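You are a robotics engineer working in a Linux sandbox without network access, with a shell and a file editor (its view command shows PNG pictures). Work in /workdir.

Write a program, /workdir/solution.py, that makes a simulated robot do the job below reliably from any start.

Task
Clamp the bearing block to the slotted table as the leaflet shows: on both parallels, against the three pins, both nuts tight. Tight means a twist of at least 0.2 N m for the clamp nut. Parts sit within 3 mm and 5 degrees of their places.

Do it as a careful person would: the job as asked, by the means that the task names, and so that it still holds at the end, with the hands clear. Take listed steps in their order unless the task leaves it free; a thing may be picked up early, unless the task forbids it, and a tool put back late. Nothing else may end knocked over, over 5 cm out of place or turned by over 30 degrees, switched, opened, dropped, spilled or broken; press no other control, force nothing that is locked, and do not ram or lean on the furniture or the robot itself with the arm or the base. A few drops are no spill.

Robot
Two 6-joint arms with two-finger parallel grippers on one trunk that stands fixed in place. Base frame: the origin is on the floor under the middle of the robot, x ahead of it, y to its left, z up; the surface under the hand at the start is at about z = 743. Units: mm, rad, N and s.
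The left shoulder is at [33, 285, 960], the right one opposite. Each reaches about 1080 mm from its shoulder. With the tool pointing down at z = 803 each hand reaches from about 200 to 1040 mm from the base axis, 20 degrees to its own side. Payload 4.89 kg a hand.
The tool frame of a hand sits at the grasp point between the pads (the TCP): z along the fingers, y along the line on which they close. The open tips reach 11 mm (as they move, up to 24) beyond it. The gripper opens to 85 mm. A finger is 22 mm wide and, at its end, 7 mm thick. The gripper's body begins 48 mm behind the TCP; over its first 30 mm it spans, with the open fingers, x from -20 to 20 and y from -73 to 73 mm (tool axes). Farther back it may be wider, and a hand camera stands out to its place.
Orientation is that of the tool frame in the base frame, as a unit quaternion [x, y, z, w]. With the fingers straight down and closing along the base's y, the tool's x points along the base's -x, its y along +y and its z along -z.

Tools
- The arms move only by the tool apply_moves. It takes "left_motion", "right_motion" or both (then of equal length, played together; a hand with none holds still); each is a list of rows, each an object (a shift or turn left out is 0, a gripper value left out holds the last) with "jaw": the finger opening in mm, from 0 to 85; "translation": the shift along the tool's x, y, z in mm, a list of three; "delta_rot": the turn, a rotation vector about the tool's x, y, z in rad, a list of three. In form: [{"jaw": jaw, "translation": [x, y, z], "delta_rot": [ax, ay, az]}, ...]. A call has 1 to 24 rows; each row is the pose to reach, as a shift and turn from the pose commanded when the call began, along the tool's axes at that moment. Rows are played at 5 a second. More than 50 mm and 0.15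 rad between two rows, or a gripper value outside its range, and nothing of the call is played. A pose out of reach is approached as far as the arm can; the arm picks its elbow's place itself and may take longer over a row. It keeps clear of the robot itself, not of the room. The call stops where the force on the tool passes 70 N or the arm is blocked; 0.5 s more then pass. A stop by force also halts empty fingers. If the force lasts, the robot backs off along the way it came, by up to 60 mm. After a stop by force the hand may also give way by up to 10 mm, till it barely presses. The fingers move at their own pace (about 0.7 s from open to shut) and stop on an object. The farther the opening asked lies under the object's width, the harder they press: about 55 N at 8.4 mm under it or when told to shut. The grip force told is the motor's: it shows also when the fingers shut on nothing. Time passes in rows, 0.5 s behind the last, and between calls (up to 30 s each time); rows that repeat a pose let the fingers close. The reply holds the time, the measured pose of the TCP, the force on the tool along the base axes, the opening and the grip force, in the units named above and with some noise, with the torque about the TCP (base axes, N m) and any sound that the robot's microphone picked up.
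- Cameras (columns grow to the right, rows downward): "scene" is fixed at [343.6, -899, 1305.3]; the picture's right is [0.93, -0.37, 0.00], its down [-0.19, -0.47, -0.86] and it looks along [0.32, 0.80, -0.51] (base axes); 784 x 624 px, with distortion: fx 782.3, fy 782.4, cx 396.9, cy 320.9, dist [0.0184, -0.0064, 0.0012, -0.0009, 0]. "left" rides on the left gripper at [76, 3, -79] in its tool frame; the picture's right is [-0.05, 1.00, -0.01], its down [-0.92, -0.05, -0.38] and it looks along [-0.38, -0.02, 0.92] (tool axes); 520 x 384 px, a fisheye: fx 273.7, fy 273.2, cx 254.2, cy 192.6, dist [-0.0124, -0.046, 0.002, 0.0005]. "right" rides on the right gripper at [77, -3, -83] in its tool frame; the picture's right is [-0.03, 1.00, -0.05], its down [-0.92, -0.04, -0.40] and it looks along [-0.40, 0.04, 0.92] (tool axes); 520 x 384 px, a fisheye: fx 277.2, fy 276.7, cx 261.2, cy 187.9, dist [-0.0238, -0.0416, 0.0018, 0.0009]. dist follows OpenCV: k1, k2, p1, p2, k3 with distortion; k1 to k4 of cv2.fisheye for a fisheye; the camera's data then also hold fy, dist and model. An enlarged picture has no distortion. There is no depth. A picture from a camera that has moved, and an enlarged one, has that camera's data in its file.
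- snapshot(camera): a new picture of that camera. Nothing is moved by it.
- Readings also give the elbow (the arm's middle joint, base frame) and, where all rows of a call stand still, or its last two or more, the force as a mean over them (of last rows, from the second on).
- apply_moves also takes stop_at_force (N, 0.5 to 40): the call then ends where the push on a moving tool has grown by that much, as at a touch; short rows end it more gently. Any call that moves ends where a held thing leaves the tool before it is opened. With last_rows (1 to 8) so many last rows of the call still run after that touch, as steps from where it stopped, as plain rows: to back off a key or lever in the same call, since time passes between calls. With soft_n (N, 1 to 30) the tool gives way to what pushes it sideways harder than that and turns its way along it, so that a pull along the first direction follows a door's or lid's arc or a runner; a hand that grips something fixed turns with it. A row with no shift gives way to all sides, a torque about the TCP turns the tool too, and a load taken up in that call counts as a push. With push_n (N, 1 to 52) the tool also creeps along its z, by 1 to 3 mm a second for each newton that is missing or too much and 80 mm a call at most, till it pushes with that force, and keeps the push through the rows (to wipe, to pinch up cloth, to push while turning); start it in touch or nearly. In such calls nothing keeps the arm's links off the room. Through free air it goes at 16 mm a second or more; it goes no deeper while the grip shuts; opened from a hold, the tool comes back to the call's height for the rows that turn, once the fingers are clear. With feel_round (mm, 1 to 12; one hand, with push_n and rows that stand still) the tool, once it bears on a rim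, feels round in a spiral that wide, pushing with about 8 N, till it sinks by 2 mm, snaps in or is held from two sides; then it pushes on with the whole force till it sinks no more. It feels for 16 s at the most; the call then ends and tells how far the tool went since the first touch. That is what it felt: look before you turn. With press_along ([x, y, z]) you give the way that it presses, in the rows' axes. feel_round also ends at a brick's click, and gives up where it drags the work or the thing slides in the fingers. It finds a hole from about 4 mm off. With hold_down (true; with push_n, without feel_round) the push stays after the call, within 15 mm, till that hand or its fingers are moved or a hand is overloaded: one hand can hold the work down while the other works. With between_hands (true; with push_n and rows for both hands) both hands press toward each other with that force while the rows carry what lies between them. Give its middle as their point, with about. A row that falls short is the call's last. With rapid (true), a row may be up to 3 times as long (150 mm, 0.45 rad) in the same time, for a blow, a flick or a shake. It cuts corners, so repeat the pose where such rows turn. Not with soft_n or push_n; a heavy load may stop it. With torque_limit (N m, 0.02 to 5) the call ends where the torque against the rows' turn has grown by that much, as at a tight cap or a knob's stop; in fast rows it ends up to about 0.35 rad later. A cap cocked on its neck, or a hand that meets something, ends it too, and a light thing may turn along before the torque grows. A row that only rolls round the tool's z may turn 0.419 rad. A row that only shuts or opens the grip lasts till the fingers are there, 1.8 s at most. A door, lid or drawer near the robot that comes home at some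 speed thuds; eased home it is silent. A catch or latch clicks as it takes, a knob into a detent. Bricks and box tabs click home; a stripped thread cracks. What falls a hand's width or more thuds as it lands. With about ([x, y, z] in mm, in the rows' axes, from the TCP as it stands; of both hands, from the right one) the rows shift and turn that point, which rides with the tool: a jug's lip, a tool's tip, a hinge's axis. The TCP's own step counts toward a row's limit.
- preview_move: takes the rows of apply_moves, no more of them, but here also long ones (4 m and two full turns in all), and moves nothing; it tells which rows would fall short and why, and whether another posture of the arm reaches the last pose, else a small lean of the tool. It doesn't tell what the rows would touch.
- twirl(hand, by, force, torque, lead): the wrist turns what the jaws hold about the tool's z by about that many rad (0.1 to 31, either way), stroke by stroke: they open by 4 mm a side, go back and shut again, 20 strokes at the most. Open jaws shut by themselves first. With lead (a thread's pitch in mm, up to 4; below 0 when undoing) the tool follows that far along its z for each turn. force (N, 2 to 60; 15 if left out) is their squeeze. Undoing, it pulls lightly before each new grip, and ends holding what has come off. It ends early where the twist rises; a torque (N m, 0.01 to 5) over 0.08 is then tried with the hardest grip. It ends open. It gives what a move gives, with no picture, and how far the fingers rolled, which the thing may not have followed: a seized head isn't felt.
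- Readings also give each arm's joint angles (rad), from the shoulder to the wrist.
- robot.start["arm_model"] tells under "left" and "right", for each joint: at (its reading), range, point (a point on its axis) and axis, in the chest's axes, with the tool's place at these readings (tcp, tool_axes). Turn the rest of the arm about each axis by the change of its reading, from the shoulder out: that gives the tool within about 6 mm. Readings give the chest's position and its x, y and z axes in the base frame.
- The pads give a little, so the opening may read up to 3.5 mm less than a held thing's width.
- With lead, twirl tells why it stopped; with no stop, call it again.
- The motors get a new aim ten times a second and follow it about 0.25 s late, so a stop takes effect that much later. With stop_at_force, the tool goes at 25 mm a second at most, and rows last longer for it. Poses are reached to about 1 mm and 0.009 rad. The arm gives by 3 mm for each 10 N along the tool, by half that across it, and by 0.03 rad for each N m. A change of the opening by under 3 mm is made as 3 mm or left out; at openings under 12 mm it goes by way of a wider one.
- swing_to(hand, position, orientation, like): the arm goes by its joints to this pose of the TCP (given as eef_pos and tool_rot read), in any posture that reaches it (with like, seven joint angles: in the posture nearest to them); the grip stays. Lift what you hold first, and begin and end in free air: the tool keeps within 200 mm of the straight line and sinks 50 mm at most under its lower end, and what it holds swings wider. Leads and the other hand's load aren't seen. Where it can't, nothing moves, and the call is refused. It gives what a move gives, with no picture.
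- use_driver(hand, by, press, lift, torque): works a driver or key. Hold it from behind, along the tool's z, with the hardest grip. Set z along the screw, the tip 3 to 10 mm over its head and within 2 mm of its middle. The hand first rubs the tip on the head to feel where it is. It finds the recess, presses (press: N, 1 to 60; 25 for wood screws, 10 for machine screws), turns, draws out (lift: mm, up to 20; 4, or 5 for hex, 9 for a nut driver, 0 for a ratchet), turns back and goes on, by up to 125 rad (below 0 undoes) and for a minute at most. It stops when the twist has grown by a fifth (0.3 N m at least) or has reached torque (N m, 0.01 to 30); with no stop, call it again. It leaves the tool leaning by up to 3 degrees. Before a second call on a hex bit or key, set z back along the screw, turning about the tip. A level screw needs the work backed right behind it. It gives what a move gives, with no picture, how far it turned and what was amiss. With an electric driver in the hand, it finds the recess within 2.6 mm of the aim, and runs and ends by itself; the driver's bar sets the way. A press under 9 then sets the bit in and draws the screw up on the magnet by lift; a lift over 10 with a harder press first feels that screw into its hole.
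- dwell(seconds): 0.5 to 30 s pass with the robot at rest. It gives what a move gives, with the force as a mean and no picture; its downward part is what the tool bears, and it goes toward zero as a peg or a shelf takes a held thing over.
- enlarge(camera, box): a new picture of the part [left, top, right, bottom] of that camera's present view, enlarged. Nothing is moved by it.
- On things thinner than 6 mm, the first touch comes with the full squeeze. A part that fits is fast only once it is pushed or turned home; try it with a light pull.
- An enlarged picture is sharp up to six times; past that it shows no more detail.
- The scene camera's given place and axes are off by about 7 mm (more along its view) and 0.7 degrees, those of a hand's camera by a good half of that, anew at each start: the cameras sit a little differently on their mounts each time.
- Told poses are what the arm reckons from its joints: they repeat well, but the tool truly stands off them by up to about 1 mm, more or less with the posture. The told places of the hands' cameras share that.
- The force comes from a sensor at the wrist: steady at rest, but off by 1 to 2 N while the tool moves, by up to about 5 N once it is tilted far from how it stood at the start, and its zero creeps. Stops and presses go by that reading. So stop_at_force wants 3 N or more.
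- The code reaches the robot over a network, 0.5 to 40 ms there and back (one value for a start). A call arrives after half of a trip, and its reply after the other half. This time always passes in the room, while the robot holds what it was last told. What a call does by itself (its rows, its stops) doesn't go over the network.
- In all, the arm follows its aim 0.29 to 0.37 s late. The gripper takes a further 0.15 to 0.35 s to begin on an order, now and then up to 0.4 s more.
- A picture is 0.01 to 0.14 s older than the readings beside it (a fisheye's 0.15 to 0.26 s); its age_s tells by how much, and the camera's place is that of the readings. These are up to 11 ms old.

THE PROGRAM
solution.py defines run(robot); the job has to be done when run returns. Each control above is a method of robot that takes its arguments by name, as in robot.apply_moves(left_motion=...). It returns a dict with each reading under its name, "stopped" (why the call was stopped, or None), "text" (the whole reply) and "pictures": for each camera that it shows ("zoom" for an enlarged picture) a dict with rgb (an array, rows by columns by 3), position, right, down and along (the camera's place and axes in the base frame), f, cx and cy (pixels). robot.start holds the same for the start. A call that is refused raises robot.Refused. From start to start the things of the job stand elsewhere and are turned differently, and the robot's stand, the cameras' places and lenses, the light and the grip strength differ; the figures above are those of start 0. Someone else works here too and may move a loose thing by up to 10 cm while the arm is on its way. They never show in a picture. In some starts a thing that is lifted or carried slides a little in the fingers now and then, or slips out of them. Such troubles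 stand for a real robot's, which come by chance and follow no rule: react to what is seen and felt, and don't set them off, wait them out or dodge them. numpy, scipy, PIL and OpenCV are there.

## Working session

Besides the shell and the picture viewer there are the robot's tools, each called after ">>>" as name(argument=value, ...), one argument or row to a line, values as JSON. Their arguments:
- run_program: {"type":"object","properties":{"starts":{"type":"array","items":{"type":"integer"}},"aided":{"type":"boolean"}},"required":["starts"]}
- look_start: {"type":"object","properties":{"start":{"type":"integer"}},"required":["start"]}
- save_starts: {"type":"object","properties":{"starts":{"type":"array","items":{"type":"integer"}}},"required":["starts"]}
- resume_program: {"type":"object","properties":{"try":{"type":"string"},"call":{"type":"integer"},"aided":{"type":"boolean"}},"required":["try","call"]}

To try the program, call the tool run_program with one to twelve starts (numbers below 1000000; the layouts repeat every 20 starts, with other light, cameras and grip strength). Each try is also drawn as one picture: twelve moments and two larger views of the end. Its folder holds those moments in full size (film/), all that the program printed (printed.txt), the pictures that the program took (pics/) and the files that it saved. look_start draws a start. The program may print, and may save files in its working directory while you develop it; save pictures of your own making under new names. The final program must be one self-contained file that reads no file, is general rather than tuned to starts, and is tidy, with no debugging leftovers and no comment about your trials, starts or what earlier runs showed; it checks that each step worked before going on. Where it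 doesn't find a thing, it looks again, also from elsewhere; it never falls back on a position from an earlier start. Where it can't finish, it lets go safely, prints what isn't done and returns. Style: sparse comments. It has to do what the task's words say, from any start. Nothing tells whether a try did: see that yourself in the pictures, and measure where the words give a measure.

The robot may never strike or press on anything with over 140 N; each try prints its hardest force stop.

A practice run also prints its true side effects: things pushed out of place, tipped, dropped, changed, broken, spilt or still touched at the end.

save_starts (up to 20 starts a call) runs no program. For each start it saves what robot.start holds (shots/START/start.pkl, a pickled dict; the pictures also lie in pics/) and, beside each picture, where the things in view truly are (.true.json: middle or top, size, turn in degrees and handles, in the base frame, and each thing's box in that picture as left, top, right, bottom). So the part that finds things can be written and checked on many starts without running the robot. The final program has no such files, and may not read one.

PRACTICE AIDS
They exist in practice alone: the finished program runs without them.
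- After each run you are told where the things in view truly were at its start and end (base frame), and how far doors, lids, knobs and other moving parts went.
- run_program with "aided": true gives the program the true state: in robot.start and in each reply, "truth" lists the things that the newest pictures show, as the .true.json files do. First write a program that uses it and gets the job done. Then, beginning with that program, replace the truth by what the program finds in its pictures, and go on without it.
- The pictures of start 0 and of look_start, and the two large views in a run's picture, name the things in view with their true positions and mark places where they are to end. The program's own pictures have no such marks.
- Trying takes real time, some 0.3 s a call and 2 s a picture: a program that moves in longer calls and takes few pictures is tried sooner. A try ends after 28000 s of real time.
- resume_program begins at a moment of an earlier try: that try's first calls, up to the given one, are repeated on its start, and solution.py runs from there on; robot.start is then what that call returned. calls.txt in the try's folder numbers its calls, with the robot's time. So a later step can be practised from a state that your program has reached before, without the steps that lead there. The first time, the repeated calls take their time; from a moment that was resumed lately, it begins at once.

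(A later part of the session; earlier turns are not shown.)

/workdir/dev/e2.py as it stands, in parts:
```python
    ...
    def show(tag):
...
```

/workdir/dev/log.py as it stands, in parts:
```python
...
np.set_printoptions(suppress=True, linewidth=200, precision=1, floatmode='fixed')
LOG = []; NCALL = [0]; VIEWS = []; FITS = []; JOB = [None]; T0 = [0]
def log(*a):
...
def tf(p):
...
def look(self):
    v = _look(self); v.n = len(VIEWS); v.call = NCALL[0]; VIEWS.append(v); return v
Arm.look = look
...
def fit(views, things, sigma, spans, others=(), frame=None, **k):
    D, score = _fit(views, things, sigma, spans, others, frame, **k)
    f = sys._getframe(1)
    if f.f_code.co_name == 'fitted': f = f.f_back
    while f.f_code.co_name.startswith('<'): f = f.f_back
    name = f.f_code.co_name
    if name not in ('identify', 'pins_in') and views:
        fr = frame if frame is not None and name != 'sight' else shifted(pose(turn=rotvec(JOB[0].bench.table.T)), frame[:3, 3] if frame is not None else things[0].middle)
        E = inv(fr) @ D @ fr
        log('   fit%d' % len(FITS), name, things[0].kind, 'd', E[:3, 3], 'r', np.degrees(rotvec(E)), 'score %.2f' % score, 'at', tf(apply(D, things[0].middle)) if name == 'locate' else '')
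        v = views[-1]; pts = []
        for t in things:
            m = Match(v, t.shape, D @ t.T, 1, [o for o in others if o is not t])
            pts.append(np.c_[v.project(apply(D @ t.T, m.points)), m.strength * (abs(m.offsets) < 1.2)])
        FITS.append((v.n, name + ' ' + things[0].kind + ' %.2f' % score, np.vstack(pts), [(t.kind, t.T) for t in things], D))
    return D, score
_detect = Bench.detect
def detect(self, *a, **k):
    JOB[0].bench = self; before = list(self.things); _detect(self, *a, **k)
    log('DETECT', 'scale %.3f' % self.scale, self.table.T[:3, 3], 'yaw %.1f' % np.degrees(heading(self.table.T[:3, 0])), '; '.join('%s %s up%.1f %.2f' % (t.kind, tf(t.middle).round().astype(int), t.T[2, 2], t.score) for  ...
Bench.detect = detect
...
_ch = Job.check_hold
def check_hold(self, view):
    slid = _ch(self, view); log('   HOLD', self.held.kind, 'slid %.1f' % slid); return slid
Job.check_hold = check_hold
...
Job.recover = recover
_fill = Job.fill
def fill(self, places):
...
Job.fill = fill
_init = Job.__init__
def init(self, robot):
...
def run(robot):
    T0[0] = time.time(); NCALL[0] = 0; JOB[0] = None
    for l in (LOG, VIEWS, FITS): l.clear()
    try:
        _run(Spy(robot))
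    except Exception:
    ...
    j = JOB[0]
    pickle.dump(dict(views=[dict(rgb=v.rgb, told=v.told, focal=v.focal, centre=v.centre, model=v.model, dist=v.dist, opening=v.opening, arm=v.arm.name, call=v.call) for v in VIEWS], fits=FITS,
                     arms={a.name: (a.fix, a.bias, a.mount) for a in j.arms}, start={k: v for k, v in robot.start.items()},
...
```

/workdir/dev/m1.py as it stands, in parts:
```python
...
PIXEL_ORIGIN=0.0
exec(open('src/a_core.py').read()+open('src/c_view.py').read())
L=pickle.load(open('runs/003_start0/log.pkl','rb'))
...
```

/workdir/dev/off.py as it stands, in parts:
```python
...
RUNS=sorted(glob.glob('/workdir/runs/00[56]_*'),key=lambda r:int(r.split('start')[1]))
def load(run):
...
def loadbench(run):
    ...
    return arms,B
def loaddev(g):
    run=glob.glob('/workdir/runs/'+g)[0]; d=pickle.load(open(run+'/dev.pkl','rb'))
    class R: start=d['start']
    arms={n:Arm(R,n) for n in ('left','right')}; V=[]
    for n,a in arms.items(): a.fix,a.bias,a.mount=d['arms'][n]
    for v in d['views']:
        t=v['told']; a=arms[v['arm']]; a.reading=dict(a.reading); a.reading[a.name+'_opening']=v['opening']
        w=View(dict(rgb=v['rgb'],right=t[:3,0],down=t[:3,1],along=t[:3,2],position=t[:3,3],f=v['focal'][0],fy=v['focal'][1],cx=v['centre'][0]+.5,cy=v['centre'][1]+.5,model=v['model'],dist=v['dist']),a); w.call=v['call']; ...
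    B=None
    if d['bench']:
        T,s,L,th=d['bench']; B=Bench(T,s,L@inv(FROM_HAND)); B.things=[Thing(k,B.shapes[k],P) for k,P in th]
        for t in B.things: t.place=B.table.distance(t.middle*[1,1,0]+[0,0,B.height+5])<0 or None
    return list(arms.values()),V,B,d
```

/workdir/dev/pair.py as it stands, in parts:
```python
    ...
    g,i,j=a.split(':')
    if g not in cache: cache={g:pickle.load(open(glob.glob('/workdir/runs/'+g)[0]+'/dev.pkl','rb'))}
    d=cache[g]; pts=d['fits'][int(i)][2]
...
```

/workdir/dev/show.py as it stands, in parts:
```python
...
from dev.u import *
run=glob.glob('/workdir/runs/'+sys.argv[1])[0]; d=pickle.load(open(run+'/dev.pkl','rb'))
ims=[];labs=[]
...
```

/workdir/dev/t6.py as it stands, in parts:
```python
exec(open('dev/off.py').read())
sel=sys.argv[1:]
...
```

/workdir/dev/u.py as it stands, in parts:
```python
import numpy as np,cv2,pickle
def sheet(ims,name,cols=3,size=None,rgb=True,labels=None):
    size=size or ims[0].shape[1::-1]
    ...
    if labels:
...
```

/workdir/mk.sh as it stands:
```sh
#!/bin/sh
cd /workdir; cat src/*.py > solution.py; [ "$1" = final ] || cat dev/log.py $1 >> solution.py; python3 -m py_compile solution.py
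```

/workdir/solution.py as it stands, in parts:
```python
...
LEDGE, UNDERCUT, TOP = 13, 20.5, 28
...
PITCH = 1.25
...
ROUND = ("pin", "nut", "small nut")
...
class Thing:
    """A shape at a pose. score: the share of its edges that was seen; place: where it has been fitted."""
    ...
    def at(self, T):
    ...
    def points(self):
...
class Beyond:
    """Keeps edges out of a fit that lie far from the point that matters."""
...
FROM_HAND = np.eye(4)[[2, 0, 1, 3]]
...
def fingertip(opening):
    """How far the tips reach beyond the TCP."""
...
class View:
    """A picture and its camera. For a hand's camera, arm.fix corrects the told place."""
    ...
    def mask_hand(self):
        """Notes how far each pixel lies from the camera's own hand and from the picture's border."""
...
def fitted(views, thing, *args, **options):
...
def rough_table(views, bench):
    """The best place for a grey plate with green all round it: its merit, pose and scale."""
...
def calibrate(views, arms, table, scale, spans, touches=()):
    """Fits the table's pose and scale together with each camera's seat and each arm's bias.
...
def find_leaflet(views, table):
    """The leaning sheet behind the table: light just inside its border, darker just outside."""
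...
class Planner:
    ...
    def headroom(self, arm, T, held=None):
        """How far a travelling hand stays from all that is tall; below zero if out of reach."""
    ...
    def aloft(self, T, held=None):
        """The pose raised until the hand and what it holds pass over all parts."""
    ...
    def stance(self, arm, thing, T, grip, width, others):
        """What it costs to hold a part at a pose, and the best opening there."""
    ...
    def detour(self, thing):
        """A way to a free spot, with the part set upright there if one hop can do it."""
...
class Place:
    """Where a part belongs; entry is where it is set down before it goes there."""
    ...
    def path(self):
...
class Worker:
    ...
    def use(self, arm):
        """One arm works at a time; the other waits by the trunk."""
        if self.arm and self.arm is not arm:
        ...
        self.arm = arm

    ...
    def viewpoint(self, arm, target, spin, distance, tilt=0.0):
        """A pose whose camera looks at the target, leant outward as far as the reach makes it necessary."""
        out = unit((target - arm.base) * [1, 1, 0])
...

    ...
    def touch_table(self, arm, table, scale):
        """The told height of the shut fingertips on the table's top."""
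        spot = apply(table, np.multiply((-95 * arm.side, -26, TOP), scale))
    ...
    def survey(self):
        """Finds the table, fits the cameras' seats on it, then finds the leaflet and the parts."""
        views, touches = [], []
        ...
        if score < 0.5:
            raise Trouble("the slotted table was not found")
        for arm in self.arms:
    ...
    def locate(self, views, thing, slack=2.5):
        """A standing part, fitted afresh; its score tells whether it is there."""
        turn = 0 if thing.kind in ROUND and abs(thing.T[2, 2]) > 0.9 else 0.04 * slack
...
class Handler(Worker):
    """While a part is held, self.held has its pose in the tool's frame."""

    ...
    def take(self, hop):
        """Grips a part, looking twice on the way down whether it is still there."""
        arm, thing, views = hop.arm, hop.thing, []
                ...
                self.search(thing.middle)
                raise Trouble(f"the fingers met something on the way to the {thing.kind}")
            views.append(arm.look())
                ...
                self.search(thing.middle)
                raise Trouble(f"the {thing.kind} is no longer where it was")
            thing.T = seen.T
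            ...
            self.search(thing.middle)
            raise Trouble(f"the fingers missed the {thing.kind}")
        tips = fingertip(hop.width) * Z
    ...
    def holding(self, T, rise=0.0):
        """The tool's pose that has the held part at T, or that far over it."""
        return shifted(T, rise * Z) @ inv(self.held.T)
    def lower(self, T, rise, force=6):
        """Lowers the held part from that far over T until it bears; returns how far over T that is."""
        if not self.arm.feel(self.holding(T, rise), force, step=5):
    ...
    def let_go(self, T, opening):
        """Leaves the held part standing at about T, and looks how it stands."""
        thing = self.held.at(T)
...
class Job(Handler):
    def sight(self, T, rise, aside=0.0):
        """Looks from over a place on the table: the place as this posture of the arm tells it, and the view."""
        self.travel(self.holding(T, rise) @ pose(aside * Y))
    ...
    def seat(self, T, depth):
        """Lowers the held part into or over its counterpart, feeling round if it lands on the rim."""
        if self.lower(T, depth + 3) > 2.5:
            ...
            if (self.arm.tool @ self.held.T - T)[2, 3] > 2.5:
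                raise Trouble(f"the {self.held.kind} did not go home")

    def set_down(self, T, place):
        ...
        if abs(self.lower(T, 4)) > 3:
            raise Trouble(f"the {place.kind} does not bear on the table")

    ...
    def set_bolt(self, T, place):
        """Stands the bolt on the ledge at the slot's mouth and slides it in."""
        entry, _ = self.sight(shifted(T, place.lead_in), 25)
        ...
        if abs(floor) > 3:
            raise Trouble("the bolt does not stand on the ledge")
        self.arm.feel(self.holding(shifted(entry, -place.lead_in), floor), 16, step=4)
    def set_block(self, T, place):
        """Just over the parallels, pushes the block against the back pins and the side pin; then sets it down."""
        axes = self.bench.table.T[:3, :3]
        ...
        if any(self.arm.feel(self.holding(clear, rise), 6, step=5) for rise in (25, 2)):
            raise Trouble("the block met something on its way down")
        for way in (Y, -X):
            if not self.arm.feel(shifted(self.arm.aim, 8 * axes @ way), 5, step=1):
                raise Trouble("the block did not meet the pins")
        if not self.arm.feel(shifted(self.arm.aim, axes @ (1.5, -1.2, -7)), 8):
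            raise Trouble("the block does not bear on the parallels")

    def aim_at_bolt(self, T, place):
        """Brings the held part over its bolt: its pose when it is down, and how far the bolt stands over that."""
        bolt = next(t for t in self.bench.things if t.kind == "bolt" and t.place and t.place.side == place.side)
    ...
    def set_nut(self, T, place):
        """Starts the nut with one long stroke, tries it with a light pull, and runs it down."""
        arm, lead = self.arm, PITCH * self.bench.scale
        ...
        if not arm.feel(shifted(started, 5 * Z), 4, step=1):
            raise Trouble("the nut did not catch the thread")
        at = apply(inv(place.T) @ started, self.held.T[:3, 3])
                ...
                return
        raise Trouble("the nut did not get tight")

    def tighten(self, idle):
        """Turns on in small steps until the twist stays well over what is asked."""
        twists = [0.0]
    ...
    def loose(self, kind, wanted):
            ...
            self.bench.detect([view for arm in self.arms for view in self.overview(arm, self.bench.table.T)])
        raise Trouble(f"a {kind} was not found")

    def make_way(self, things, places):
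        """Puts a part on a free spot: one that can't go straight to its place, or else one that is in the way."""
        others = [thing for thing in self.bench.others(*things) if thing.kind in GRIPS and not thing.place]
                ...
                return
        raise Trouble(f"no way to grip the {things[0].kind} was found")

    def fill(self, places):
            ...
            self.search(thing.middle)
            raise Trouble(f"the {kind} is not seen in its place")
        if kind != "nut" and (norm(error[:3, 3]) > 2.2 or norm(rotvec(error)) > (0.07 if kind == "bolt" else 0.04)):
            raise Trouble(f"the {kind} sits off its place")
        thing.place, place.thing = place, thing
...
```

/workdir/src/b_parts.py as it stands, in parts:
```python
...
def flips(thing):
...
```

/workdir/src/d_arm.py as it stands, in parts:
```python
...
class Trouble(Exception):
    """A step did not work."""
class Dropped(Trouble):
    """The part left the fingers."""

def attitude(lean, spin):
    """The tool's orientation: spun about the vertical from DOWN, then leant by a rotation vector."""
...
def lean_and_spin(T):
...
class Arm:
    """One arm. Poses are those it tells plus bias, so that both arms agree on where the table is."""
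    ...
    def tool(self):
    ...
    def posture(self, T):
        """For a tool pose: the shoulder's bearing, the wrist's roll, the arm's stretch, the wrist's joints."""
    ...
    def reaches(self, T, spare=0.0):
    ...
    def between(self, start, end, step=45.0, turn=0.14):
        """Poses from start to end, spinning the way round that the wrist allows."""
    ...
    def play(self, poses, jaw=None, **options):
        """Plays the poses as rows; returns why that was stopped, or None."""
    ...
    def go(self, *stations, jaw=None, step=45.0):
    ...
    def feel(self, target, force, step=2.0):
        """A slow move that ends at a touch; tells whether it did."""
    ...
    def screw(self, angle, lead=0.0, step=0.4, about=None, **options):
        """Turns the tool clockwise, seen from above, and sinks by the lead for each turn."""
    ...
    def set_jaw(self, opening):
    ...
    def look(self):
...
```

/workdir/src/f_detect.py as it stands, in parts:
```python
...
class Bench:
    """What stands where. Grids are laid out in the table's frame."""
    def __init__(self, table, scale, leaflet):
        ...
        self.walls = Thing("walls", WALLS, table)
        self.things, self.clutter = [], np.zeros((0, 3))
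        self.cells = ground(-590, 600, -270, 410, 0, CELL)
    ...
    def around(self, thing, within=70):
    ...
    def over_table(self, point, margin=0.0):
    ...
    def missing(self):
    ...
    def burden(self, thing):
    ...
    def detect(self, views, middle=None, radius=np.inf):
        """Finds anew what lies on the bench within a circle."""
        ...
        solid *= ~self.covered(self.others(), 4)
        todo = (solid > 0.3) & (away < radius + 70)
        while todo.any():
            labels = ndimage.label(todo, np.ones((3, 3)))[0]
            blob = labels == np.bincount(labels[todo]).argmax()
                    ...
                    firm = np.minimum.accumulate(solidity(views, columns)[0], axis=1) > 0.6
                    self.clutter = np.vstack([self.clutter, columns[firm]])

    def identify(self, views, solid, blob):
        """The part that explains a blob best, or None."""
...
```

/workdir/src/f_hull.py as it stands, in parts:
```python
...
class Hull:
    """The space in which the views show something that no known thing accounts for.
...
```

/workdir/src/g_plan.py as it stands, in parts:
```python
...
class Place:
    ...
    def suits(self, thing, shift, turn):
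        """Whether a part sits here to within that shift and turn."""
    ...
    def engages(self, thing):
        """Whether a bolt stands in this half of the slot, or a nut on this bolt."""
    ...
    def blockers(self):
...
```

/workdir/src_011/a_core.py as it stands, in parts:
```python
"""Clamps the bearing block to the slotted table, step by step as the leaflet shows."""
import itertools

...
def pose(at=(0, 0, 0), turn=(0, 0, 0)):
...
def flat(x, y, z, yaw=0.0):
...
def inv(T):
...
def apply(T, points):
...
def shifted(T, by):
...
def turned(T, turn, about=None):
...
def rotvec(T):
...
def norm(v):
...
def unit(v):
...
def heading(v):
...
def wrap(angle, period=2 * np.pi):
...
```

```bash
cd /workdir && cat > src/h_job.py <<'EOF'


# ---------------------------------------------------------------- moving about and looking

class Worker:
    def __init__(self, robot):
        self.arms = [Arm(robot, name) for name in ("left", "right")]
        self.arm = self.bench = self.planner = self.held = None
        self.records = []

    def use(self, arm):
        """One arm works at a time; the other waits by the trunk."""
        if self.arm and self.arm is not arm:
            self.travel(self.arm.rest)
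        self.arm = arm

    def travel(self, target, jaw=None):
        route = self.planner.route(self.arm, target, self.held) if self.planner else []
        self.arm.go(*route, target, jaw=jaw, step=30 if self.held else 45)

    def carried(self):
        return [self.held.at(self.arm.tool @ self.held.T)] if self.held else []

    def viewpoint(self, arm, target, spin, distance, tilt=0.0):
        """A pose whose camera looks at the target, leant outward as far as the reach makes it necessary."""
        out = unit((target - arm.base) * [1, 1, 0])
        T = attitude((0, 0, 0), heading(out) + spin)
        T = shifted(T, target - apply(T, arm.mount[:3, 3] + distance * np.array([-0.2, 0, 0.98])))
        for angle in np.arange(tilt, 0.9, 0.05):
            leant = turned(T, angle * np.cross(out, Z), target)
            if arm.reaches(leant, 5) and (not self.planner or self.planner.headroom(arm, leant) > 25):
                return leant
        return None

    def look_from(self, arm, T):
        self.use(arm)
        self.travel(T, jaw=85)
        return arm.look()

    def tour(self, arm, stops):
        poses = [self.viewpoint(arm, *stop) for stop in stops]
        return [self.look_from(arm, T) for T in poses if T is not None]

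    def overview(self, arm, table, aside=0.0):
        stops = ((110, 240, 1), (380, 240, 0), (250, 150, -1.2), (420, 50, -0.5), (230, 0, 0.3), (380, -140, 0),
                 (110, -150, 0.6))
        return self.tour(arm, [(apply(table, (-(x + 60 * aside) * arm.side, y, 0)), (spin + aside) * arm.side, 340)
                               for x, y, spin in stops])

    def touch_table(self, arm, table, scale):
        """The told height of the shut fingertips on the table's top."""
        spot = apply(table, np.multiply((-95 * arm.side, -26, TOP), scale))
        T = shifted(attitude((0, 0, 0), heading(spot - arm.base)), spot + fingertip(0) * Z)
        if not arm.reaches(shifted(T, 120 * Z), 5):
            return []
        self.use(arm)
        arm.go(shifted(T, 120 * Z), shifted(T, 14 * Z), jaw=0)
        felt = arm.feel(shifted(T, -8 * Z), 4)
        height = arm.tool[2, 3] - arm.bias[2] - fingertip(0)
        arm.go(shifted(T, 120 * Z))
        return [(arm, height)] if felt else []

    def find_table(self):
        """The table's pose and scale, and views from all round it."""
        for x, y, spin in ((660, 130, 0), (600, 40, 0.7), (720, 230, -0.7)):
            views = [self.look_from(arm, shifted(attitude((0, 0, 0), spin * arm.side), (x, y * arm.side, 1080)))
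                     for arm in self.arms]
            _, table, scale = rough_table(views, 740)
            close = []
            for arm in self.arms[::-1]:
                middle = apply(table, (-25 * arm.side, 0, TOP))
                close += self.tour(arm, [(middle, -2.2, 260), (middle, -1.3, 280), (middle, 0, 260, 0.45),
                                         (middle, 0.5 * arm.side, 230), (middle, 1.3, 280), (middle, 2.2, 260)])
            table, scale, score = calibrate(close, self.arms, table, scale, (16, 12, 9, 6, 4, 3, 2, 1.5, 1))
            if score > 0.5:
                return table, scale, close
        raise Trouble("the slotted table was not found")

    def survey(self):
        """Finds the table, fits the cameras' seats on it, then finds the leaflet and the parts."""
        for arm in self.arms:
            arm.go(arm.rest, jaw=85)
        table, scale, close = self.find_table()
        wide, touches = [], []
        for arm in self.arms:
            touches += self.touch_table(arm, table, scale)
            wide += self.overview(arm, table)
        for view in close + wide:
            view.mask_hand()
        near = [view for view in close + wide if norm((view.eye - table[:3, 3])[:2]) < 330]
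        table, scale, _ = calibrate(near, self.arms, table, scale, (3, 2, 1.5, 1, 1), touches)
        self.bench = Bench(table, scale, find_leaflet(wide, table).T)
        self.planner = Planner(self.bench, self.arms)
        nearer = min(self.arms, key=lambda arm: norm(arm.base - table[:3, 3]))
        self.records = [([view for view in close if view.arm is nearer], self.bench.others())]
        self.bench.detect(close + wide)

    def locate(self, views, thing, slack=2.5, guess=None):
        """A standing part, fitted afresh; its score tells whether it is there."""
        turn = 0 if thing.kind in ROUND and abs(thing.T[2, 2]) > 0.9 else 0.04 * slack
        return fitted(views, guess or thing, (slack, slack, 0, 0, 0, turn), (1.6 * slack, slack, 1.5, 1, 0.7),
                      self.bench.around(thing) + self.carried())

    def verify(self, views, thing):
        """Follows a part on the table that has been pushed, and forgets one that is gone."""
        seen = self.locate(views, thing)
        if seen.score < 0.5:
            guesses = [thing.at(shifted(turned(thing.T, turn * Z, thing.middle), (x, y, 0)))
                       for x in (-9, 0, 9) for y in (-9, 0, 9) for turn in (-0.3, 0, 0.3)]
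            best = max((self.locate(views, thing, 5, guess) for guess in guesses), key=lambda seen: seen.score)
            seen = best if best.score > max(0.5, seen.score + 0.15) else seen
        if seen.score > 0.4:
            thing.T, thing.score = seen.T, seen.score
            if thing.place and not thing.place.suits(thing, 2.6, 0.075):
                thing.place = None
        elif not self.bench.burden(thing):
            self.bench.things.remove(thing)

    def find_fallen(self, *where):
        for kind in self.bench.missing():
            self.bench.things += filter(None, [Hull(self.bench, *where).find(kind)])

    def inspect(self):
        """Looks round the table from the same places as before: checks what is on it and finds what fell on it."""
        bench = self.bench
        views = [self.look_from(view.arm, view.tool) for view in self.records[0][0]]
        for thing in sorted(bench.things, key=lambda thing: -thing.middle[2]):
            if bench.over_table(thing.middle):
                self.verify(views, thing)
        for record in self.records[::-1]:
            self.find_fallen(views, bench.table.middle, np.array([230, 150]), *record)
        if not bench.missing() and all(thing.place for thing in bench.things if bench.over_table(thing.middle)):
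            self.records[1:] = [(views, bench.others())]

    def search(self, middle, radius=140):
        """Finds anew what lies round a point: on the bench, on the table, or leaning on something."""
        middle = np.r_[middle[:2], self.bench.height]
        self.arm.go(self.planner.aloft(self.arm.aim))
        arm = min(self.arms, key=lambda arm: norm(arm.base - middle) - 100 * (arm is self.arm))
        outward_frame = flat(*middle, heading(middle - arm.base))
        views = []
        for angle in np.radians([180, 108, 36, -36, -108]):
            for spread, distance in itertools.product((0.8, 0.4, 0), (270, 350)):
                spot = apply(outward_frame, spread * radius * np.array([np.cos(angle), np.sin(angle), 0]) + 30 * X)
                found = self.tour(arm, [(spot, 0.9 * np.sin(angle), distance)])
                views += found
                if found:
                    break
        self.bench.detect(views, middle, radius)
        if self.bench.over_table(middle, 120 if self.bench.missing() else 30):
            self.inspect()
        self.find_fallen(views, middle, np.array([radius, radius]))


# ---------------------------------------------------------------- taking parts and setting them down

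class Handler(Worker):
    """While a part is held, self.held has its pose in the tool's frame."""

    width = None

    def over(self, thing, T, opening, by):
        """The tool's pose T, drawn up along the pads until the fingertips are that far over the part."""
        way = Z - T[2, 1] * T[:3, 1]
        return shifted(T, (thing.points[:, 2].max() - apply(T, fingertip(opening) * Z)[2] + by) * way / way[2])

    def take(self, hop):
        """Grips a part, looking twice on the way down whether it is still there."""
        arm, thing = hop.arm, hop.thing
        self.use(arm)
        target = self.over(thing, thing.T @ hop.pick, hop.opening, 14)
        self.travel(self.planner.aloft(target), jaw=hop.opening)
        for _ in range(2):
            if arm.feel(target, 7, step=10):
                raise Mislaid(f"the fingers met something on the way to the {thing.kind}", thing)
            seen = self.locate([arm.look()], thing)
            if seen.score < 0.45:
                raise Mislaid(f"the {thing.kind} is no longer where it was", thing)
            thing.T = seen.T
            target = thing.T @ hop.pick
        arm.set_jaw(0)
        if abs(arm.opening - hop.width) > 4:
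            arm.set_jaw(hop.opening)
            raise Mislaid(f"the fingers missed the {thing.kind}", thing)
        tips = fingertip(hop.width) * Z
        off = apply(inv(arm.tool) @ target, tips) - tips
        self.held, self.width = thing.at(pose(off * [1, 0, 1]) @ inv(hop.grip)), hop.width
        self.bench.things.remove(thing)
        self.held = self.in_hand(arm.look(), (1.5, 0.5, 0, 0, 0, 0))

    def lift(self, force=30):
        """Tells whether the held part came away."""
        start = self.arm.aim
        stuck = self.arm.feel(shifted(start, 24 * Z), force, step=force / 6)
        if stuck:
            self.arm.feel(start, 6)
        return not stuck

    def in_hand(self, view, sigma, sunk=0.0, tipped=0.0):
        """The held part fitted to a view, from a guess that it has sunk or tipped between the pads."""
        up = view.tool[2, :3]
        pads = view.tool @ pose((fingertip(self.width) - 6) * Z, np.arctan2(-up[0], -up[2]) * Y)
        guess = self.held.at(pads @ pose(sunk * Z, tipped * Y) @ inv(pads) @ view.tool @ self.held.T)
        seen = fitted([view], guess, sigma, (3, 2, 1, 0.7), frame=pads)
        seen.T = inv(view.tool) @ seen.T
        return seen

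    def check_hold(self, view):
        """Tells whether the part has clearly slid or tipped in the fingers, and follows it then."""
        best = steady = self.in_hand(view, (0.1, 0.1, 0, 0, 0, 0))
        for turns, spread, margin in (([0], 0, 0.12), ([-0.4, -0.25, -0.1, 0.1, 0.25, 0.4], 0.1, 0.2)):
            if best.score < self.held.score - margin:
                seen = max((self.in_hand(view, (0.1, 0.1, 2, 0, spread, 0), sunk, turn)
                            for sunk in (1, 4, 8) for turn in turns), key=lambda seen: seen.score)
                best = seen if seen.score > best.score + margin else best
        if best is not steady:
            self.held = best
        return best is not steady

    def holding(self, T, rise=0.0):
        """The tool's pose that has the held part at T, or that far over it."""
        return shifted(T, rise * Z) @ inv(self.held.T)

    def hover(self, T, rise, aside=0.0):
        """Brings the held part over T and looks at it there."""
        self.travel(self.holding(T, rise) @ pose(aside * Y))
        view = self.arm.look()
        if self.check_hold(view):
            cost, _ = self.planner.stance(self.arm, self.held, T, inv(self.held.T), self.width, self.bench.others())
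            if cost == np.inf:
                raise Trouble(f"the {self.held.kind} has turned in the fingers")
        return view

    def lower(self, T, rise, force=6):
        """Lowers the held part from that far over T until it bears; returns how far over T that is."""
        if not self.arm.feel(self.holding(T, rise), force, step=5):
            self.arm.feel(self.holding(T, -5), force)
        return (self.arm.tool @ self.held.T - T)[2, 3]

    def let_go(self, T, opening):
        """Leaves the held part standing at about T, and looks how it stands."""
        thing = self.held.at(T)
        self.arm.set_jaw(opening)
        self.held = None
        self.bench.things.append(thing)
        self.arm.go(self.over(thing, self.arm.aim, opening, 25), step=8)
        seen = self.locate([self.arm.look()], thing)
        thing.T, thing.score = seen.T, seen.score
        return thing

    def put_aside(self, T, opening):
        self.hover(T, 25)
        self.lower(T, 6)
        thing = self.let_go(T, opening)
        if thing.score < 0.5:
            raise Mislaid(f"the {thing.kind} did not stay where it was put", thing)
        return thing


# ---------------------------------------------------------------- fitting each kind of part

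ROLL = 2.85
TIGHT = 0.42


class Fitter(Handler):
    def sight(self, T, rise, aside=0.0):
        """Looks from over a place on the table: the place as this posture of the arm tells it, and the view."""
        view = self.hover(T, rise, aside)
        marks = [self.bench.table] + [thing for thing in self.bench.things if thing.place and thing.kind == "pin"]
        D, _ = fit([view], marks, (0.7, 0.7, 0, 0, 0, 0.004), (2, 1.5, 1, 0.7),
                   self.bench.others() + self.carried() + [Beyond(T[:3, 3], 110)], pose(T[:3, 3]))
        return D @ T, view

    def seat(self, T, depth):
        """Lowers the held part into or over its counterpart, feeling round if it lands on the rim."""
        if self.lower(T, depth + 4) > 6:
            self.arm.play([self.arm.aim] * 2, push_n=10, feel_round=4)
            self.arm.aim = self.arm.tool
            if (self.arm.tool @ self.held.T - T)[2, 3] > 6:
                raise Trouble(f"the {self.held.kind} did not go home")

    def set_down(self, T, place):
        T, _ = self.sight(T, 35)
        if abs(self.lower(T, 5) - 1) > 4.5:
            raise Trouble(f"the {place.kind} does not bear on the table")

    def set_pin(self, T, place):
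        depth = (TOP - LEDGE) * self.bench.scale
        self.seat(self.sight(T, depth + 30)[0], depth)

    def set_bolt(self, T, place):
        """Stands the bolt on the ledge at the slot's mouth and slides it in."""
        entry, view = self.sight(shifted(T, place.lead_in), 25)
        bolt = self.held.at(view.tool @ self.held.T)
        self.held.T = inv(view.tool) @ fitted([view], bolt, (0.3, 0.3, 0, 0, 0, 0.04), (2, 1, 0.7), frame=bolt.T).T
        floor = self.lower(entry, 5, 5)
        if abs(floor - 1) > 4.5:
            raise Trouble("the bolt does not stand on the ledge")
        self.arm.feel(self.holding(shifted(entry, -place.lead_in), floor), 16, step=4)

    def set_block(self, T, place):
        """Just over the parallels, pushes the block against the back pins and the side pin; then sets it down."""
        axes = self.bench.table.T[:3, :3]
        T, _ = self.sight(T, 45)
        clear = shifted(T, axes @ (2.5, -2.5, 0))
        if self.arm.feel(self.holding(clear, 25), 6, step=5) or self.lower(clear, 5) > 6:
            raise Trouble("the block met something on its way down")
        self.arm.go(shifted(self.arm.aim, 2.5 * Z))
        for way in (Y, -X):
            if not self.arm.feel(shifted(self.arm.aim, 8 * axes @ way), 5, step=1):
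                raise Trouble("the block did not meet the pins")
        if not self.arm.feel(shifted(self.arm.aim, axes @ (1.5, -1.2, -7)), 8):
            raise Trouble("the block does not bear on the parallels")

    def aim_at_bolt(self, T, place):
        """Brings the held part over its bolt: its pose when it is down, and how far the bolt stands over that."""
        bolt = next(t for t in self.bench.things if t.kind == "bolt" and t.place and t.place.side == place.side)
        above = bolt.points[:, 2].max() - place.T[2, 3]
        told, view = self.sight(T, above + 16, 26)
        expected = bolt.at(told @ inv(T) @ bolt.T)
        seen = self.locate([view], bolt, 1.5, expected)
        off = apply(inv(place.T), (seen if seen.score > 0.5 else expected).T[:3, 3]) * [place.kind == "nut", 1, 0]
        T = shifted(T, place.T[:3, :3] @ off)
        self.arm.go(self.holding(T, above + 16))
        return T, above

    def set_strap(self, T, place):
        self.seat(*self.aim_at_bolt(T, place))

    def set_nut(self, T, place):
        """Starts the nut with one long stroke, tries it with a light pull, and runs it down."""
        arm = self.arm
        T, above = self.aim_at_bolt(turned(T, (arm.posture(self.holding(T))[1] + ROLL - 0.3) * Z), place)
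        self.lower(T, above + 3)
        arm.screw(ROLL - arm.roll, PITCH * self.bench.scale, 0.14, self.carried()[0].middle, torque_limit=0.25)
        started = arm.aim
        if not arm.feel(shifted(started, 5 * Z), 4, step=1):
            raise Trouble("the nut did not catch the thread")
        self.run_down(place, started)

    def run_down(self, place, started):
        arm, lead = self.arm, PITCH * self.bench.scale
        along, across, height = apply(inv(place.T) @ started, self.held.T[:3, 3])
        arm.feel(shifted(started, -along * place.T[:3, 0]), 15)
        for _ in range(14):
            arm.set_jaw(self.width + 8)
            axis = apply(place.T, (0, across, max(height, 0) + 4.5 * self.bench.scale + fingertip(self.width)))
            arm.play(arm.between(arm.aim, shifted(attitude((0, 0, 0), lean_and_spin(arm.aim)[1] + 0.1), axis)))
            arm.screw(-ROLL - arm.roll)
            arm.set_jaw(0)
            if abs(arm.opening - self.width) > 4:
                raise Dropped("the nut came off the bolt")
            roll, idle = arm.roll, arm.twist
            snug = arm.screw(ROLL - roll, lead * (height > 0), 0.4 if height > lead else 0.2, torque_limit=0.25)
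            height -= lead * (arm.roll - roll) / (2 * np.pi)
            if snug and height > 2.5:
                arm.screw(roll - arm.roll, lead)
            elif snug and self.tighten(idle):
                return
        raise Trouble("the nut did not get tight")

    def tighten(self, idle):
        """Turns on in small steps until the twist stays well over what is asked."""
        twists = [0.0]
        while self.arm.roll < ROLL and len(twists) < 60:
            self.arm.screw(0.12 if twists[-1] < TIGHT else 0.04, step=0.04)
            twists.append(self.arm.twist - idle)
            if min(twists[-2:]) > TIGHT:
                return True
        return False

    def mount(self, hop, place):
        """Takes a part to its place and checks how it sits there."""
        kind, engaged = place.kind, place.engages(hop.thing)
        self.take(hop)
        if engaged and kind == "bolt":
            self.arm.feel(self.holding(hop.end), 16, step=4)
        elif self.lift(8 if engaged else 30):
            getattr(self, "set_" + kind, self.set_down)(hop.end, place)
        elif engaged:
            self.run_down(place, self.arm.aim)
        else:
            raise Trouble(f"the {kind} is stuck")
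        thing = self.let_go(shifted(hop.end, (self.carried()[0].T - hop.end)[:3, 3] * [1, 1, 0]), hop.release)
        if thing.score > 0.35 and kind != "nut" and not place.suits(thing, 2.2, 0.07 if kind == "bolt" else 0.04):
            raise Trouble(f"the {kind} sits off its place")
        thing.place = place
        if thing.score <= 0.35:
            raise Mislaid(f"the {kind} is not seen in its place", thing)
        if kind == "pin":
            thing.T = hop.end


# ---------------------------------------------------------------- the job

class Job(Fitter):
    def __init__(self, robot):
        super().__init__(robot)
        self.places, self.shelved = [], []

    def loose(self, kind):
        """The loose parts of a kind; if one is missing, the whole bench is looked over again."""
        bench = self.bench
        for aside in (0.6, -0.6):
            if kind in bench.missing():
                bench.detect([view for arm in self.arms for view in self.overview(arm, bench.table.T, aside)])
                for point in sorted(bench.riddles, key=lambda point: norm(point - bench.table.middle))[:3]:
                    if kind in bench.missing():
                        self.search(point, 100)
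            if kind in bench.missing():
                self.inspect()
        found = [thing for thing in bench.things if thing.kind == kind and not thing.place]
        if not found:
            raise Hopeless(f"a {kind} was not found")
        return sorted(found, key=lambda thing: -thing.score)

    def make_way(self, things, places):
        """Puts a part on a free spot: one that can't go straight to its place, or else one that is in the way."""
        fresh = [thing for thing in things if thing not in self.shelved]
        spots = np.array([thing.middle for thing in fresh] or [place.path[0][:3, 3] for place in places])
        others = [thing for thing in self.bench.others(*things) if thing.kind in STEPS and not thing.place]
        others.sort(key=lambda other: other.distance(spots).min())
        for thing in places[0].blockers() + fresh + others[:2]:
            while self.bench.burden(thing):
                thing = self.bench.burden(thing)[0]
            hop = not any(place.engages(thing) for place in self.places) and self.planner.detour(thing)
            if hop:
                self.take(hop)
                if not self.lift():
                    raise Trouble(f"the {thing.kind} is stuck")
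                thing = self.put_aside(hop.end, hop.release)
                self.shelved += [thing] * any((thing.T @ S)[2, 2] > 0.9 for S in flips(thing))
                return
        raise Mislaid(f"no way to grip the {things[0].kind} was found", things[0])

    def fill(self, places):
        """Brings a part to one of the places of a step, and inspects the table when the step is complete."""
        things, options = self.loose(places[0].kind)[:len(places)], []
        for thing in things:
            for place in [place for place in places if place.engages(thing)] or places:
                if not self.bench.burden(thing) and not set(place.blockers()) - {thing}:
                    far = 0.03 * norm(place.model.middle - thing.middle)
                    limit = min([hop.cost for hop, _ in options] + [190 if thing in self.shelved else 100])
                    hop = self.planner.hop(thing, [(far, place.path)], limit)
                    options += [(hop, place)] * bool(hop)
        if not options:
            return self.make_way(things, places)
        self.mount(*options[-1])
        return self.inspect() if len(places) == 1 else None

    def recover(self, trouble):
        """Gets the hand empty again, and finds what has gone astray."""
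        if isinstance(trouble, Dropped):
            self.held = None
            self.arm.set_jaw(self.width + 6)
            self.search(self.arm.tool[:3, 3])
        elif isinstance(trouble, Mislaid):
            self.search(trouble.thing.middle)
        elif self.held:
            shelf = self.lift(12) and self.planner.shelf(self.arm, self.held, self.width)
            if shelf:
                self.put_aside(*shelf)
            else:
                self.arm.feel(shifted(self.arm.aim, -250 * Z), 5, step=5)
                self.let_go(self.carried()[0].T, self.width + 8)
            self.inspect()

    def open_places(self):
        places = [place for place in self.places if not place.thing]
        return [place for place in places if place.kind == places[0].kind]

    def work(self):
        self.survey()
        self.places = [Place(self.bench, kind, *spot) for kind, spots in STEPS.items() for spot in spots]
        trouble, most, patience = None, 0, 14
        while patience and (trouble or self.open_places()):
            try:
                self.recover(trouble) if trouble else self.fill(self.open_places())
                trouble = None
            except Trouble as new:
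                trouble = new
            done = sum(bool(place.thing) for place in self.places)
            most, patience = (done, 14) if done > most else (most, patience - 1)
        if self.open_places():
            raise Hopeless(trouble or "the parts do not stay in their places")

    def withdraw(self):
        """Sets down what is still held and takes the working arm back."""
        with contextlib.suppress(Trouble):
            if self.held:
                self.arm.feel(shifted(self.arm.aim, -250 * Z), 5, step=5)
                self.let_go(self.carried()[0].T, self.width + 8)
        self.held = None
        with contextlib.suppress(Trouble):
            self.use(None)


def run(robot):
    job = Job(robot)
    try:
        job.work()
    except (Trouble, Hopeless) as reason:
        undone = [place.kind for place in job.places if not place.thing] or list(STEPS)
        print(f"Not finished: {reason}. Not in place: {', '.join(undone)}.")
    finally:
        job.withdraw()
EOF
python3 - <<'EOF'
from dev.ed import *
sub('a_core.py','import itertools','import contextlib\nimport itertools')
sub('d_arm.py','''def attitude(''','''class Mislaid(Trouble):
    """A part is not where it was thought to be."""

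    def __init__(self, message, thing):
        super().__init__(message)
        self.thing = thing


class Hopeless(Exception):
    """The job can't be finished."""


def attitude(''')
sub('f_detect.py','self.things, self.clutter = [], np.zeros((0, 3))','self.things, self.riddles, self.clutter = [], [], np.zeros((0, 3))',
'''        todo = (solid > 0.3) & (away < radius + 70)
''','''        todo = (solid > 0.3) & (away < radius + 70)
        self.riddles = []
''','''                    self.clutter = np.vstack([self.clutter, columns[firm]])
''','''                    self.clutter = np.vstack([self.clutter, columns[firm]])
                    self.riddles.append(grid[blob].mean(0))
''')
sub('h_job.py','''            self.bench.things += filter(None, [Hull(self.bench, *where).find(kind)])
''','''            thing = Hull(self.bench, *where).find(kind)
            if thing:
                self.bench.things.append(thing)
                away = norm((self.bench.clutter - thing.middle)[:, :2])
                self.bench.clutter = self.bench.clutter[away > thing.shape.radius + 10]
''')
# dev overlay
sub('dev/log.py','''v.call = NCALL[0]; VIEWS.append(v); return v''','''VIEWS.append(dict(png=cv2.imencode('.png', v.rgb, [cv2.IMWRITE_PNG_COMPRESSION, 1])[1], told=v.told, focal=v.focal, centre=v.centre, model=v.model, dist=v.dist, opening=v.opening, arm=v.arm.name, call=NCALL[0])); return v''',
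"""[dict(rgb=v.rgb, told=v.told, focal=v.focal, centre=v.centre, model=v.model, dist=v.dist, opening=v.opening, arm=v.arm.name, call=v.call) for v in VIEWS], fits=FITS,""","VIEWS, fits=FITS, events=EVENTS,",
"if name not in ('identify', 'pins_in') and views:","""g = f.f_back
    while g.f_code.co_name.startswith('<'): g = g.f_back
    quiet = g.f_code.co_name == 'verify' or name == 'in_hand' and sigma[2] > 0
    if name not in ('identify', 'pins_in', 'sharpened', 'settled') and views and not quiet:""",
"slid = _ch(self, view); log('   HOLD', self.held.kind, 'slid %.1f' % slid); return slid","""old = self.held; slid = _ch(self, view)
    if slid: log('   HOLD', self.held.kind, (self.held.middle - old.middle), np.degrees(rotvec(self.held.T @ inv(old.T))), 's%.2f' % self.held.score)
    return slid""",
"for l in (LOG, VIEWS, FITS)","for l in (LOG, VIEWS, FITS, EVENTS)","LOG = [];","LOG = []; EVENTS = [];",
"""before = list(self.things); _detect(self, *a, **k)
    log('DETECT', 'scale %.3f' % self.scale, self.table.T[:3, 3], 'yaw %.1f' % np.degrees(heading(self.table.T[:3, 0])), '; '.join('%s %s up%.1f %.2f' % (t.kind, tf(t.middle).round().astype(int), t.T[2, 2], t.score) for t in self.things if t not in before))""",
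"""before = list(self.things); event('detect', a[0], a[1:]); t0 = time.process_time(); _detect(self, *a, **k)
    if not before: log('TABLE', 'scale %.3f' % self.scale, self.table.T[:3, 3], 'yaw %.1f' % np.degrees(heading(self.table.T[:3, 0])))
    log('DETECT e%d' % (len(EVENTS) - 1), '%.0fs' % (time.process_time() - t0), '; '.join(tell(t) for t in self.things if t not in before), 'missing', self.missing())""",
"_detect = Bench.detect","""def tell(t): return '%s %s up%.2f %.2f' % (t.kind, tf(t.middle).round().astype(int), t.T[2, 2], t.score)
def event(name, views, extra):
    j = JOB[0]; EVENTS.append((name, [v.n for v in views], [(t.kind, t.T, j.places.index(t.place) if t.place else None) for t in j.bench.things], extra))
_hull = Hull.__init__
def hull(self, bench, views, middle, reach, earlier=(), shown=()):
    event('hull', views, (middle, reach, [v.n for v in earlier], [i for i, t in enumerate(bench.others()) if t in shown]))
    self.t0 = time.process_time(); _hull(self, bench, views, middle, reach, earlier, shown)
Hull.__init__ = hull
_find = Hull.find
def find(self, kind):
    t = _find(self, kind); log('HULL e%d' % (len(EVENTS) - 1), kind, '%.0fs' % (time.process_time() - self.t0), tell(t) if t else None); return t
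Hull.find = find
_verify = Job.verify
def verify(self, views, thing):
    if not EVENTS or EVENTS[-1][0] != 'verify' or EVENTS[-1][1][0] != views[0].n: event('verify', views, None); log('INSPECT e%d' % (len(EVENTS) - 1))
    p = thing.place; thing.score = 0; _verify(self, views, thing)
    log('   VERIFY', thing.kind, (tf(thing.middle) - tf(p.model.middle))[:2] if p else tf(thing.middle), '%.1f' % np.degrees(wrap(heading(thing.T[:3, 0]) - heading(self.bench.table.T[:3, 0]), np.pi) * (thing.kind not in ROUND)), 's%.2f' % thing.score,
        'GONE' if thing not in self.bench.things else 'OFF' if p and not thing.place else '')
Job.verify = verify
_hop = Planner.hop
def hop_(self, thing, ends, *a):
    t0 = time.process_time(); h = _hop(self, thing, ends, *a); t0 = time.process_time() - t0
    if t0 > 5: log('SLOWHOP', thing.kind, len(ends), '%.0fs' % t0, bool(h))
    return h
Planner.hop = hop_
_mw = Job.make_way
def make_way(self, things, places):
    event('way', [], (self.bench.clutter, np.packbits(self.bench.bare))); log('MAKEWAY e%d' % (len(EVENTS) - 1)); return _mw(self, things, places)
Job.make_way = make_way
_detect = Bench.detect""")
cut('dev/log.py','_fill = Job.fill','_init = Job.__init__','''_mount = Job.mount
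def mount(self, hop, p):
    _mount(self, hop, p)
    log('PLACED', p.kind, (tf(p.thing.middle) - tf(p.model.middle))[:2], '' if p.kind in ROUND else '%.1f' % np.degrees(wrap(heading(p.thing.T[:3, 0]) - heading(p.T[:3, 0]), np.pi)), 's%.2f' % p.thing.score)
Job.mount = mount
''')
sub('dev/u.py','def sheet(','''def loadpkl(g):
    import glob
    d=pickle.load(open(glob.glob('/workdir/runs/'+g)[0]+'/dev.pkl','rb'))
    class L(dict):
        def __missing__(s,k): return cv2.imdecode(s['png'],1)
    d['views']=[L(v) for v in d['views']]; return d
def sheet(''')
sub('dev/show.py',"run=glob.glob('/workdir/runs/'+sys.argv[1])[0]; d=pickle.load(open(run+'/dev.pkl','rb'))","d=loadpkl(sys.argv[1])")
sub('dev/pair.py',"pickle.load(open(glob.glob('/workdir/runs/'+g)[0]+'/dev.pkl','rb'))","loadpkl(g)")
cut('dev/off.py','def loaddev(g):',None,'''def loaddev(g):
    d=loadpkl(g)
    class R: start=d['start']
    job=Job(R); arms={a.name:a for a in job.arms}
    for n,a in arms.items(): a.fix,a.bias,a.mount=d['arms'][n]
    class VV(dict):
        def __missing__(s,n):
            v=d['views'][n]; t=v['told']; a=arms[v['arm']]; a.reading=dict(a.reading); a.reading[a.name+'_opening']=v['opening']
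            w=View(dict(rgb=v['rgb'],right=t[:3,0],down=t[:3,1],along=t[:3,2],position=t[:3,3],f=v['focal'][0],fy=v['focal'][1],cx=v['centre'][0]+.5,cy=v['centre'][1]+.5,model=v['model'],dist=v['dist']),a); w.call=v['call']; return w
    T,s,L,th=d['bench']; B=Bench(T,s,L@inv(FROM_HAND)); B.things=[Thing(k,B.shapes[k],P) for k,P in th]
    job.bench=B; job.planner=Planner(B,job.arms); job.places=[Place(B,k,*p) for k,ps in STEPS.items() for p in ps]
    return job,VV(),B,d
def atevent(job,V,d,e):
    name,vs,th,extra=d['events'][e]; B=job.bench; B.things=[]
    for k,T,p in th:
        t=Thing(k,B.shapes[k],T); t.place=None if p is None else job.places[p]; B.things.append(t)
    return name,[V[n] for n in vs],extra
''')
EOF
cat > dev/rep.py <<'EOF'
import sys,glob,re
for run in sorted(glob.glob('/workdir/runs/%s*'%sys.argv[1]),key=lambda r:int(r.split('start')[1])):
    L=[re.sub(r' +',' ',l.strip()).replace('[ ','[') for l in open(run+'/log.txt')]
    out=[]; last=''; tw=[]; fin=[]; nd=0
    for i,l in enumerate(L):
        if l.startswith('TAKE'):
            last=l.split()[1]
            if any(m.startswith('MAKEWAY') for m in L[i-3:i]): out.append('%d:aside %s'%(i,l[5:].split(' open')[0]))
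        if 'SLIPPED' in l: out.append('SLIP %s %s %s'%(last,l.split()[0],re.search(r'\[.*?\]',l)[0]))
        elif l.startswith('TROUBLE') and 'slipped' not in l: out.append('%d:%s'%(i,l[8:110]))
        elif l.startswith('#') and 'stopped' in l: out.append(l[:170])
        elif l.startswith('TEXT'): out.append('%d:%s %s'%(i,last,l[5:100]))
        elif l.startswith(('HOLD','HULL','SLOWHOP','INJECT')) or 'Error' in l or l.endswith(('GONE','OFF')): out.append('%d:%s'%(i,l[:150]))
        elif l.startswith('DETECT'):
            if nd or not l.endswith('[]'): out.append(l if len(l)<130 else l[:14]+'..'+l[-60:])
            nd+=1
        elif l.startswith('PLACED nut'): tw+=[re.search(r'M(\S+)',m)[1] for m in L[:i] if 'tighten' in m and m.startswith('#')][-1:]
        if l.startswith('INSPECT'): fin=[]
        if l.startswith('VERIFY'):
            x=[float(v) for v in re.findall(r'-?\d+\.\d+',l)]; fin.append((l.split()[1][:3],(x[0]**2+x[1]**2)**.5,x[-2],x[-1]))
    print(run.split('/')[-1],'seen',len(fin),'max',' '.join('%s%.1f/%.1f°'%w[:3] for w in fin if w[1]>1.3 or abs(w[2])>2),'low',' '.join('%s%.2f'%(w[0],w[3]) for w in fin if w[3]<.55),'twist',*tw)
    for o in out[:int(sys.argv[2]) if sys.argv[2:] else 12]: print('  ',o)
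EOF
cat > dev/drop.py <<'EOF'


# ======== dev: practice drops
DROPS = {}
_hover = Job.hover
def hover(self, T, rise, aside=0.0):
    kind = self.held.kind
    if 'rng' not in DROPS or DROPS['job'] is not self:
        DROPS.clear(); DROPS['job'] = self; DROPS['rng'] = rng = np.random.default_rng()
        for k in rng.choice(list(STEPS), NDROP, replace=False): DROPS[k] = rng.integers(len(STEPS[k]))
    rng = DROPS['rng']
    if self.bench.over_table(T[:3, 3], 10) and kind in DROPS and sum(bool(t.place) and t.kind == kind for t in self.bench.things) >= DROPS[kind]:
        del DROPS[kind]
        route = self.planner.route(self.arm, self.holding(T, rise) @ pose(aside * Y), self.held)
        poses = [P for a, b in zip(route, route[1:]) for P in self.arm.between(a, b, 20)]
        on = [i for i, P in enumerate(poses) if self.bench.over_table(P[:3, 3], 25)]
        n = max(3, rng.choice(on))
        self.arm.go(route[0], step=30); self.arm.play(poses[:n - 2]); self.arm.play(poses[n - 2:n + 1] + poses[n:n + 1] * 3, self.width + 16)
        log('INJECT', kind, tf(self.arm.tool[:3, 3]))
        raise Dropped('slipped (practice)')
    return _hover(self, T, rise, aside)
Job.hover = hover
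NDROP = 4
EOF
sh mk.sh && python3 -m pyflakes solution.py 2>/dev/null | head; cat > dev/t8.py <<'EOF'
from dev.off import *
job,V,B,d=loaddev('011_start1')
arms,B=loadbench(RUNS[0]); P=Planner(B,arms)
places=[Place(B,k,*p) for k,ps in STEPS.items() for p in ps]
print(B.missing())
for p in places:
    t0=time.time(); th=[t for t in B.things if t.kind==p.kind and not t.place][0]
    bl=p.blockers(); bu=B.burden(th); h=P.hop(th,[(0,p.path)],100); t1=time.time()
    if h:
        h.arm.aim=th.T@h.pick; B.things.remove(th); r=P.route(h.arm,shifted(p.path[0]@inv(p.T)@h.end,30*Z)@h.grip,th.at(inv(h.grip))); B.things.append(th)
        print(p.kind,len(bl),len(bu),'%.1f %.1f'%(t1-t0,time.time()-t1),[apply(inv(B.table.T),T[:3,3]).round().astype(int).tolist() for T in r])
    th.T=p.T; th.place=p
    assert p.suits(th,1,.01)
for t in B.things: print(t.kind,[b.kind for b in B.burden(t)],end='; ')
EOF
timeout 300 python3 -m dev.t8
```

```text
[]
pin 0 0 0.2 0.0 [[-208, -98, 154], [-215, -150, 154], [-53, -150, 154], [-53, 20, 154]]
pin 0 0 0.2 0.0 [[-350, -28, 154], [-29, 32, 154]]
pin 0 0 0.1 0.0 [[-298, 29, 154], [-215, -150, 154], [29, -150, 154], [29, 32, 154]]
bolt 0 0 0.2 0.0 [[227, -7, 177], [215, 0, 177], [154, 0, 177]]
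bolt 0 0 0.3 0.0 [[-195, 27, 177], [-154, 0, 177]]
parallel 0 0 0.6 0.0 [[42, -164, 133], [0, -150, 133], [0, 17, 133]]
parallel 0 0 1.3 0.0 [[-287, -87, 133], [-215, -150, 133], [0, -150, 133], [0, -17, 133]]
block 0 0 0.1 0.0 [[234, 93, 131], [215, -150, 131], [0, -150, 131], [0, 0, 131]]
packer 0 0 0.1 0.0 [[172, -197, 142], [215, -150, 142], [215, 0, 142], [113, 0, 142]]
packer 0 0 0.1 0.0 [[30, 142, 142], [-113, 0, 142]]
strap 0 0 0.2 0.0 [[333, 18, 133], [215, 0, 133], [78, 0, 133]]
strap 0 0 0.1 0.0 [[-70, -202, 133], [-78, 0, 133]]
nut 0 0 0.1 0.0 [[461, 19, 134], [215, 0, 135], [67, 0, 136]]
nut 0 0 0.1 0.0 [[-421, -26, 134], [-215, 0, 135], [-67, 0, 136]]
dowel block []; pin []; pin []; pin []; bolt ['strap', 'nut']; bolt ['strap', 'nut']; parallel ['block']; parallel ['block']; block ['strap', 'strap']; packer ['strap']; packer ['strap']; strap ['nut']; strap ['nut']; nut []; nut []; 
```

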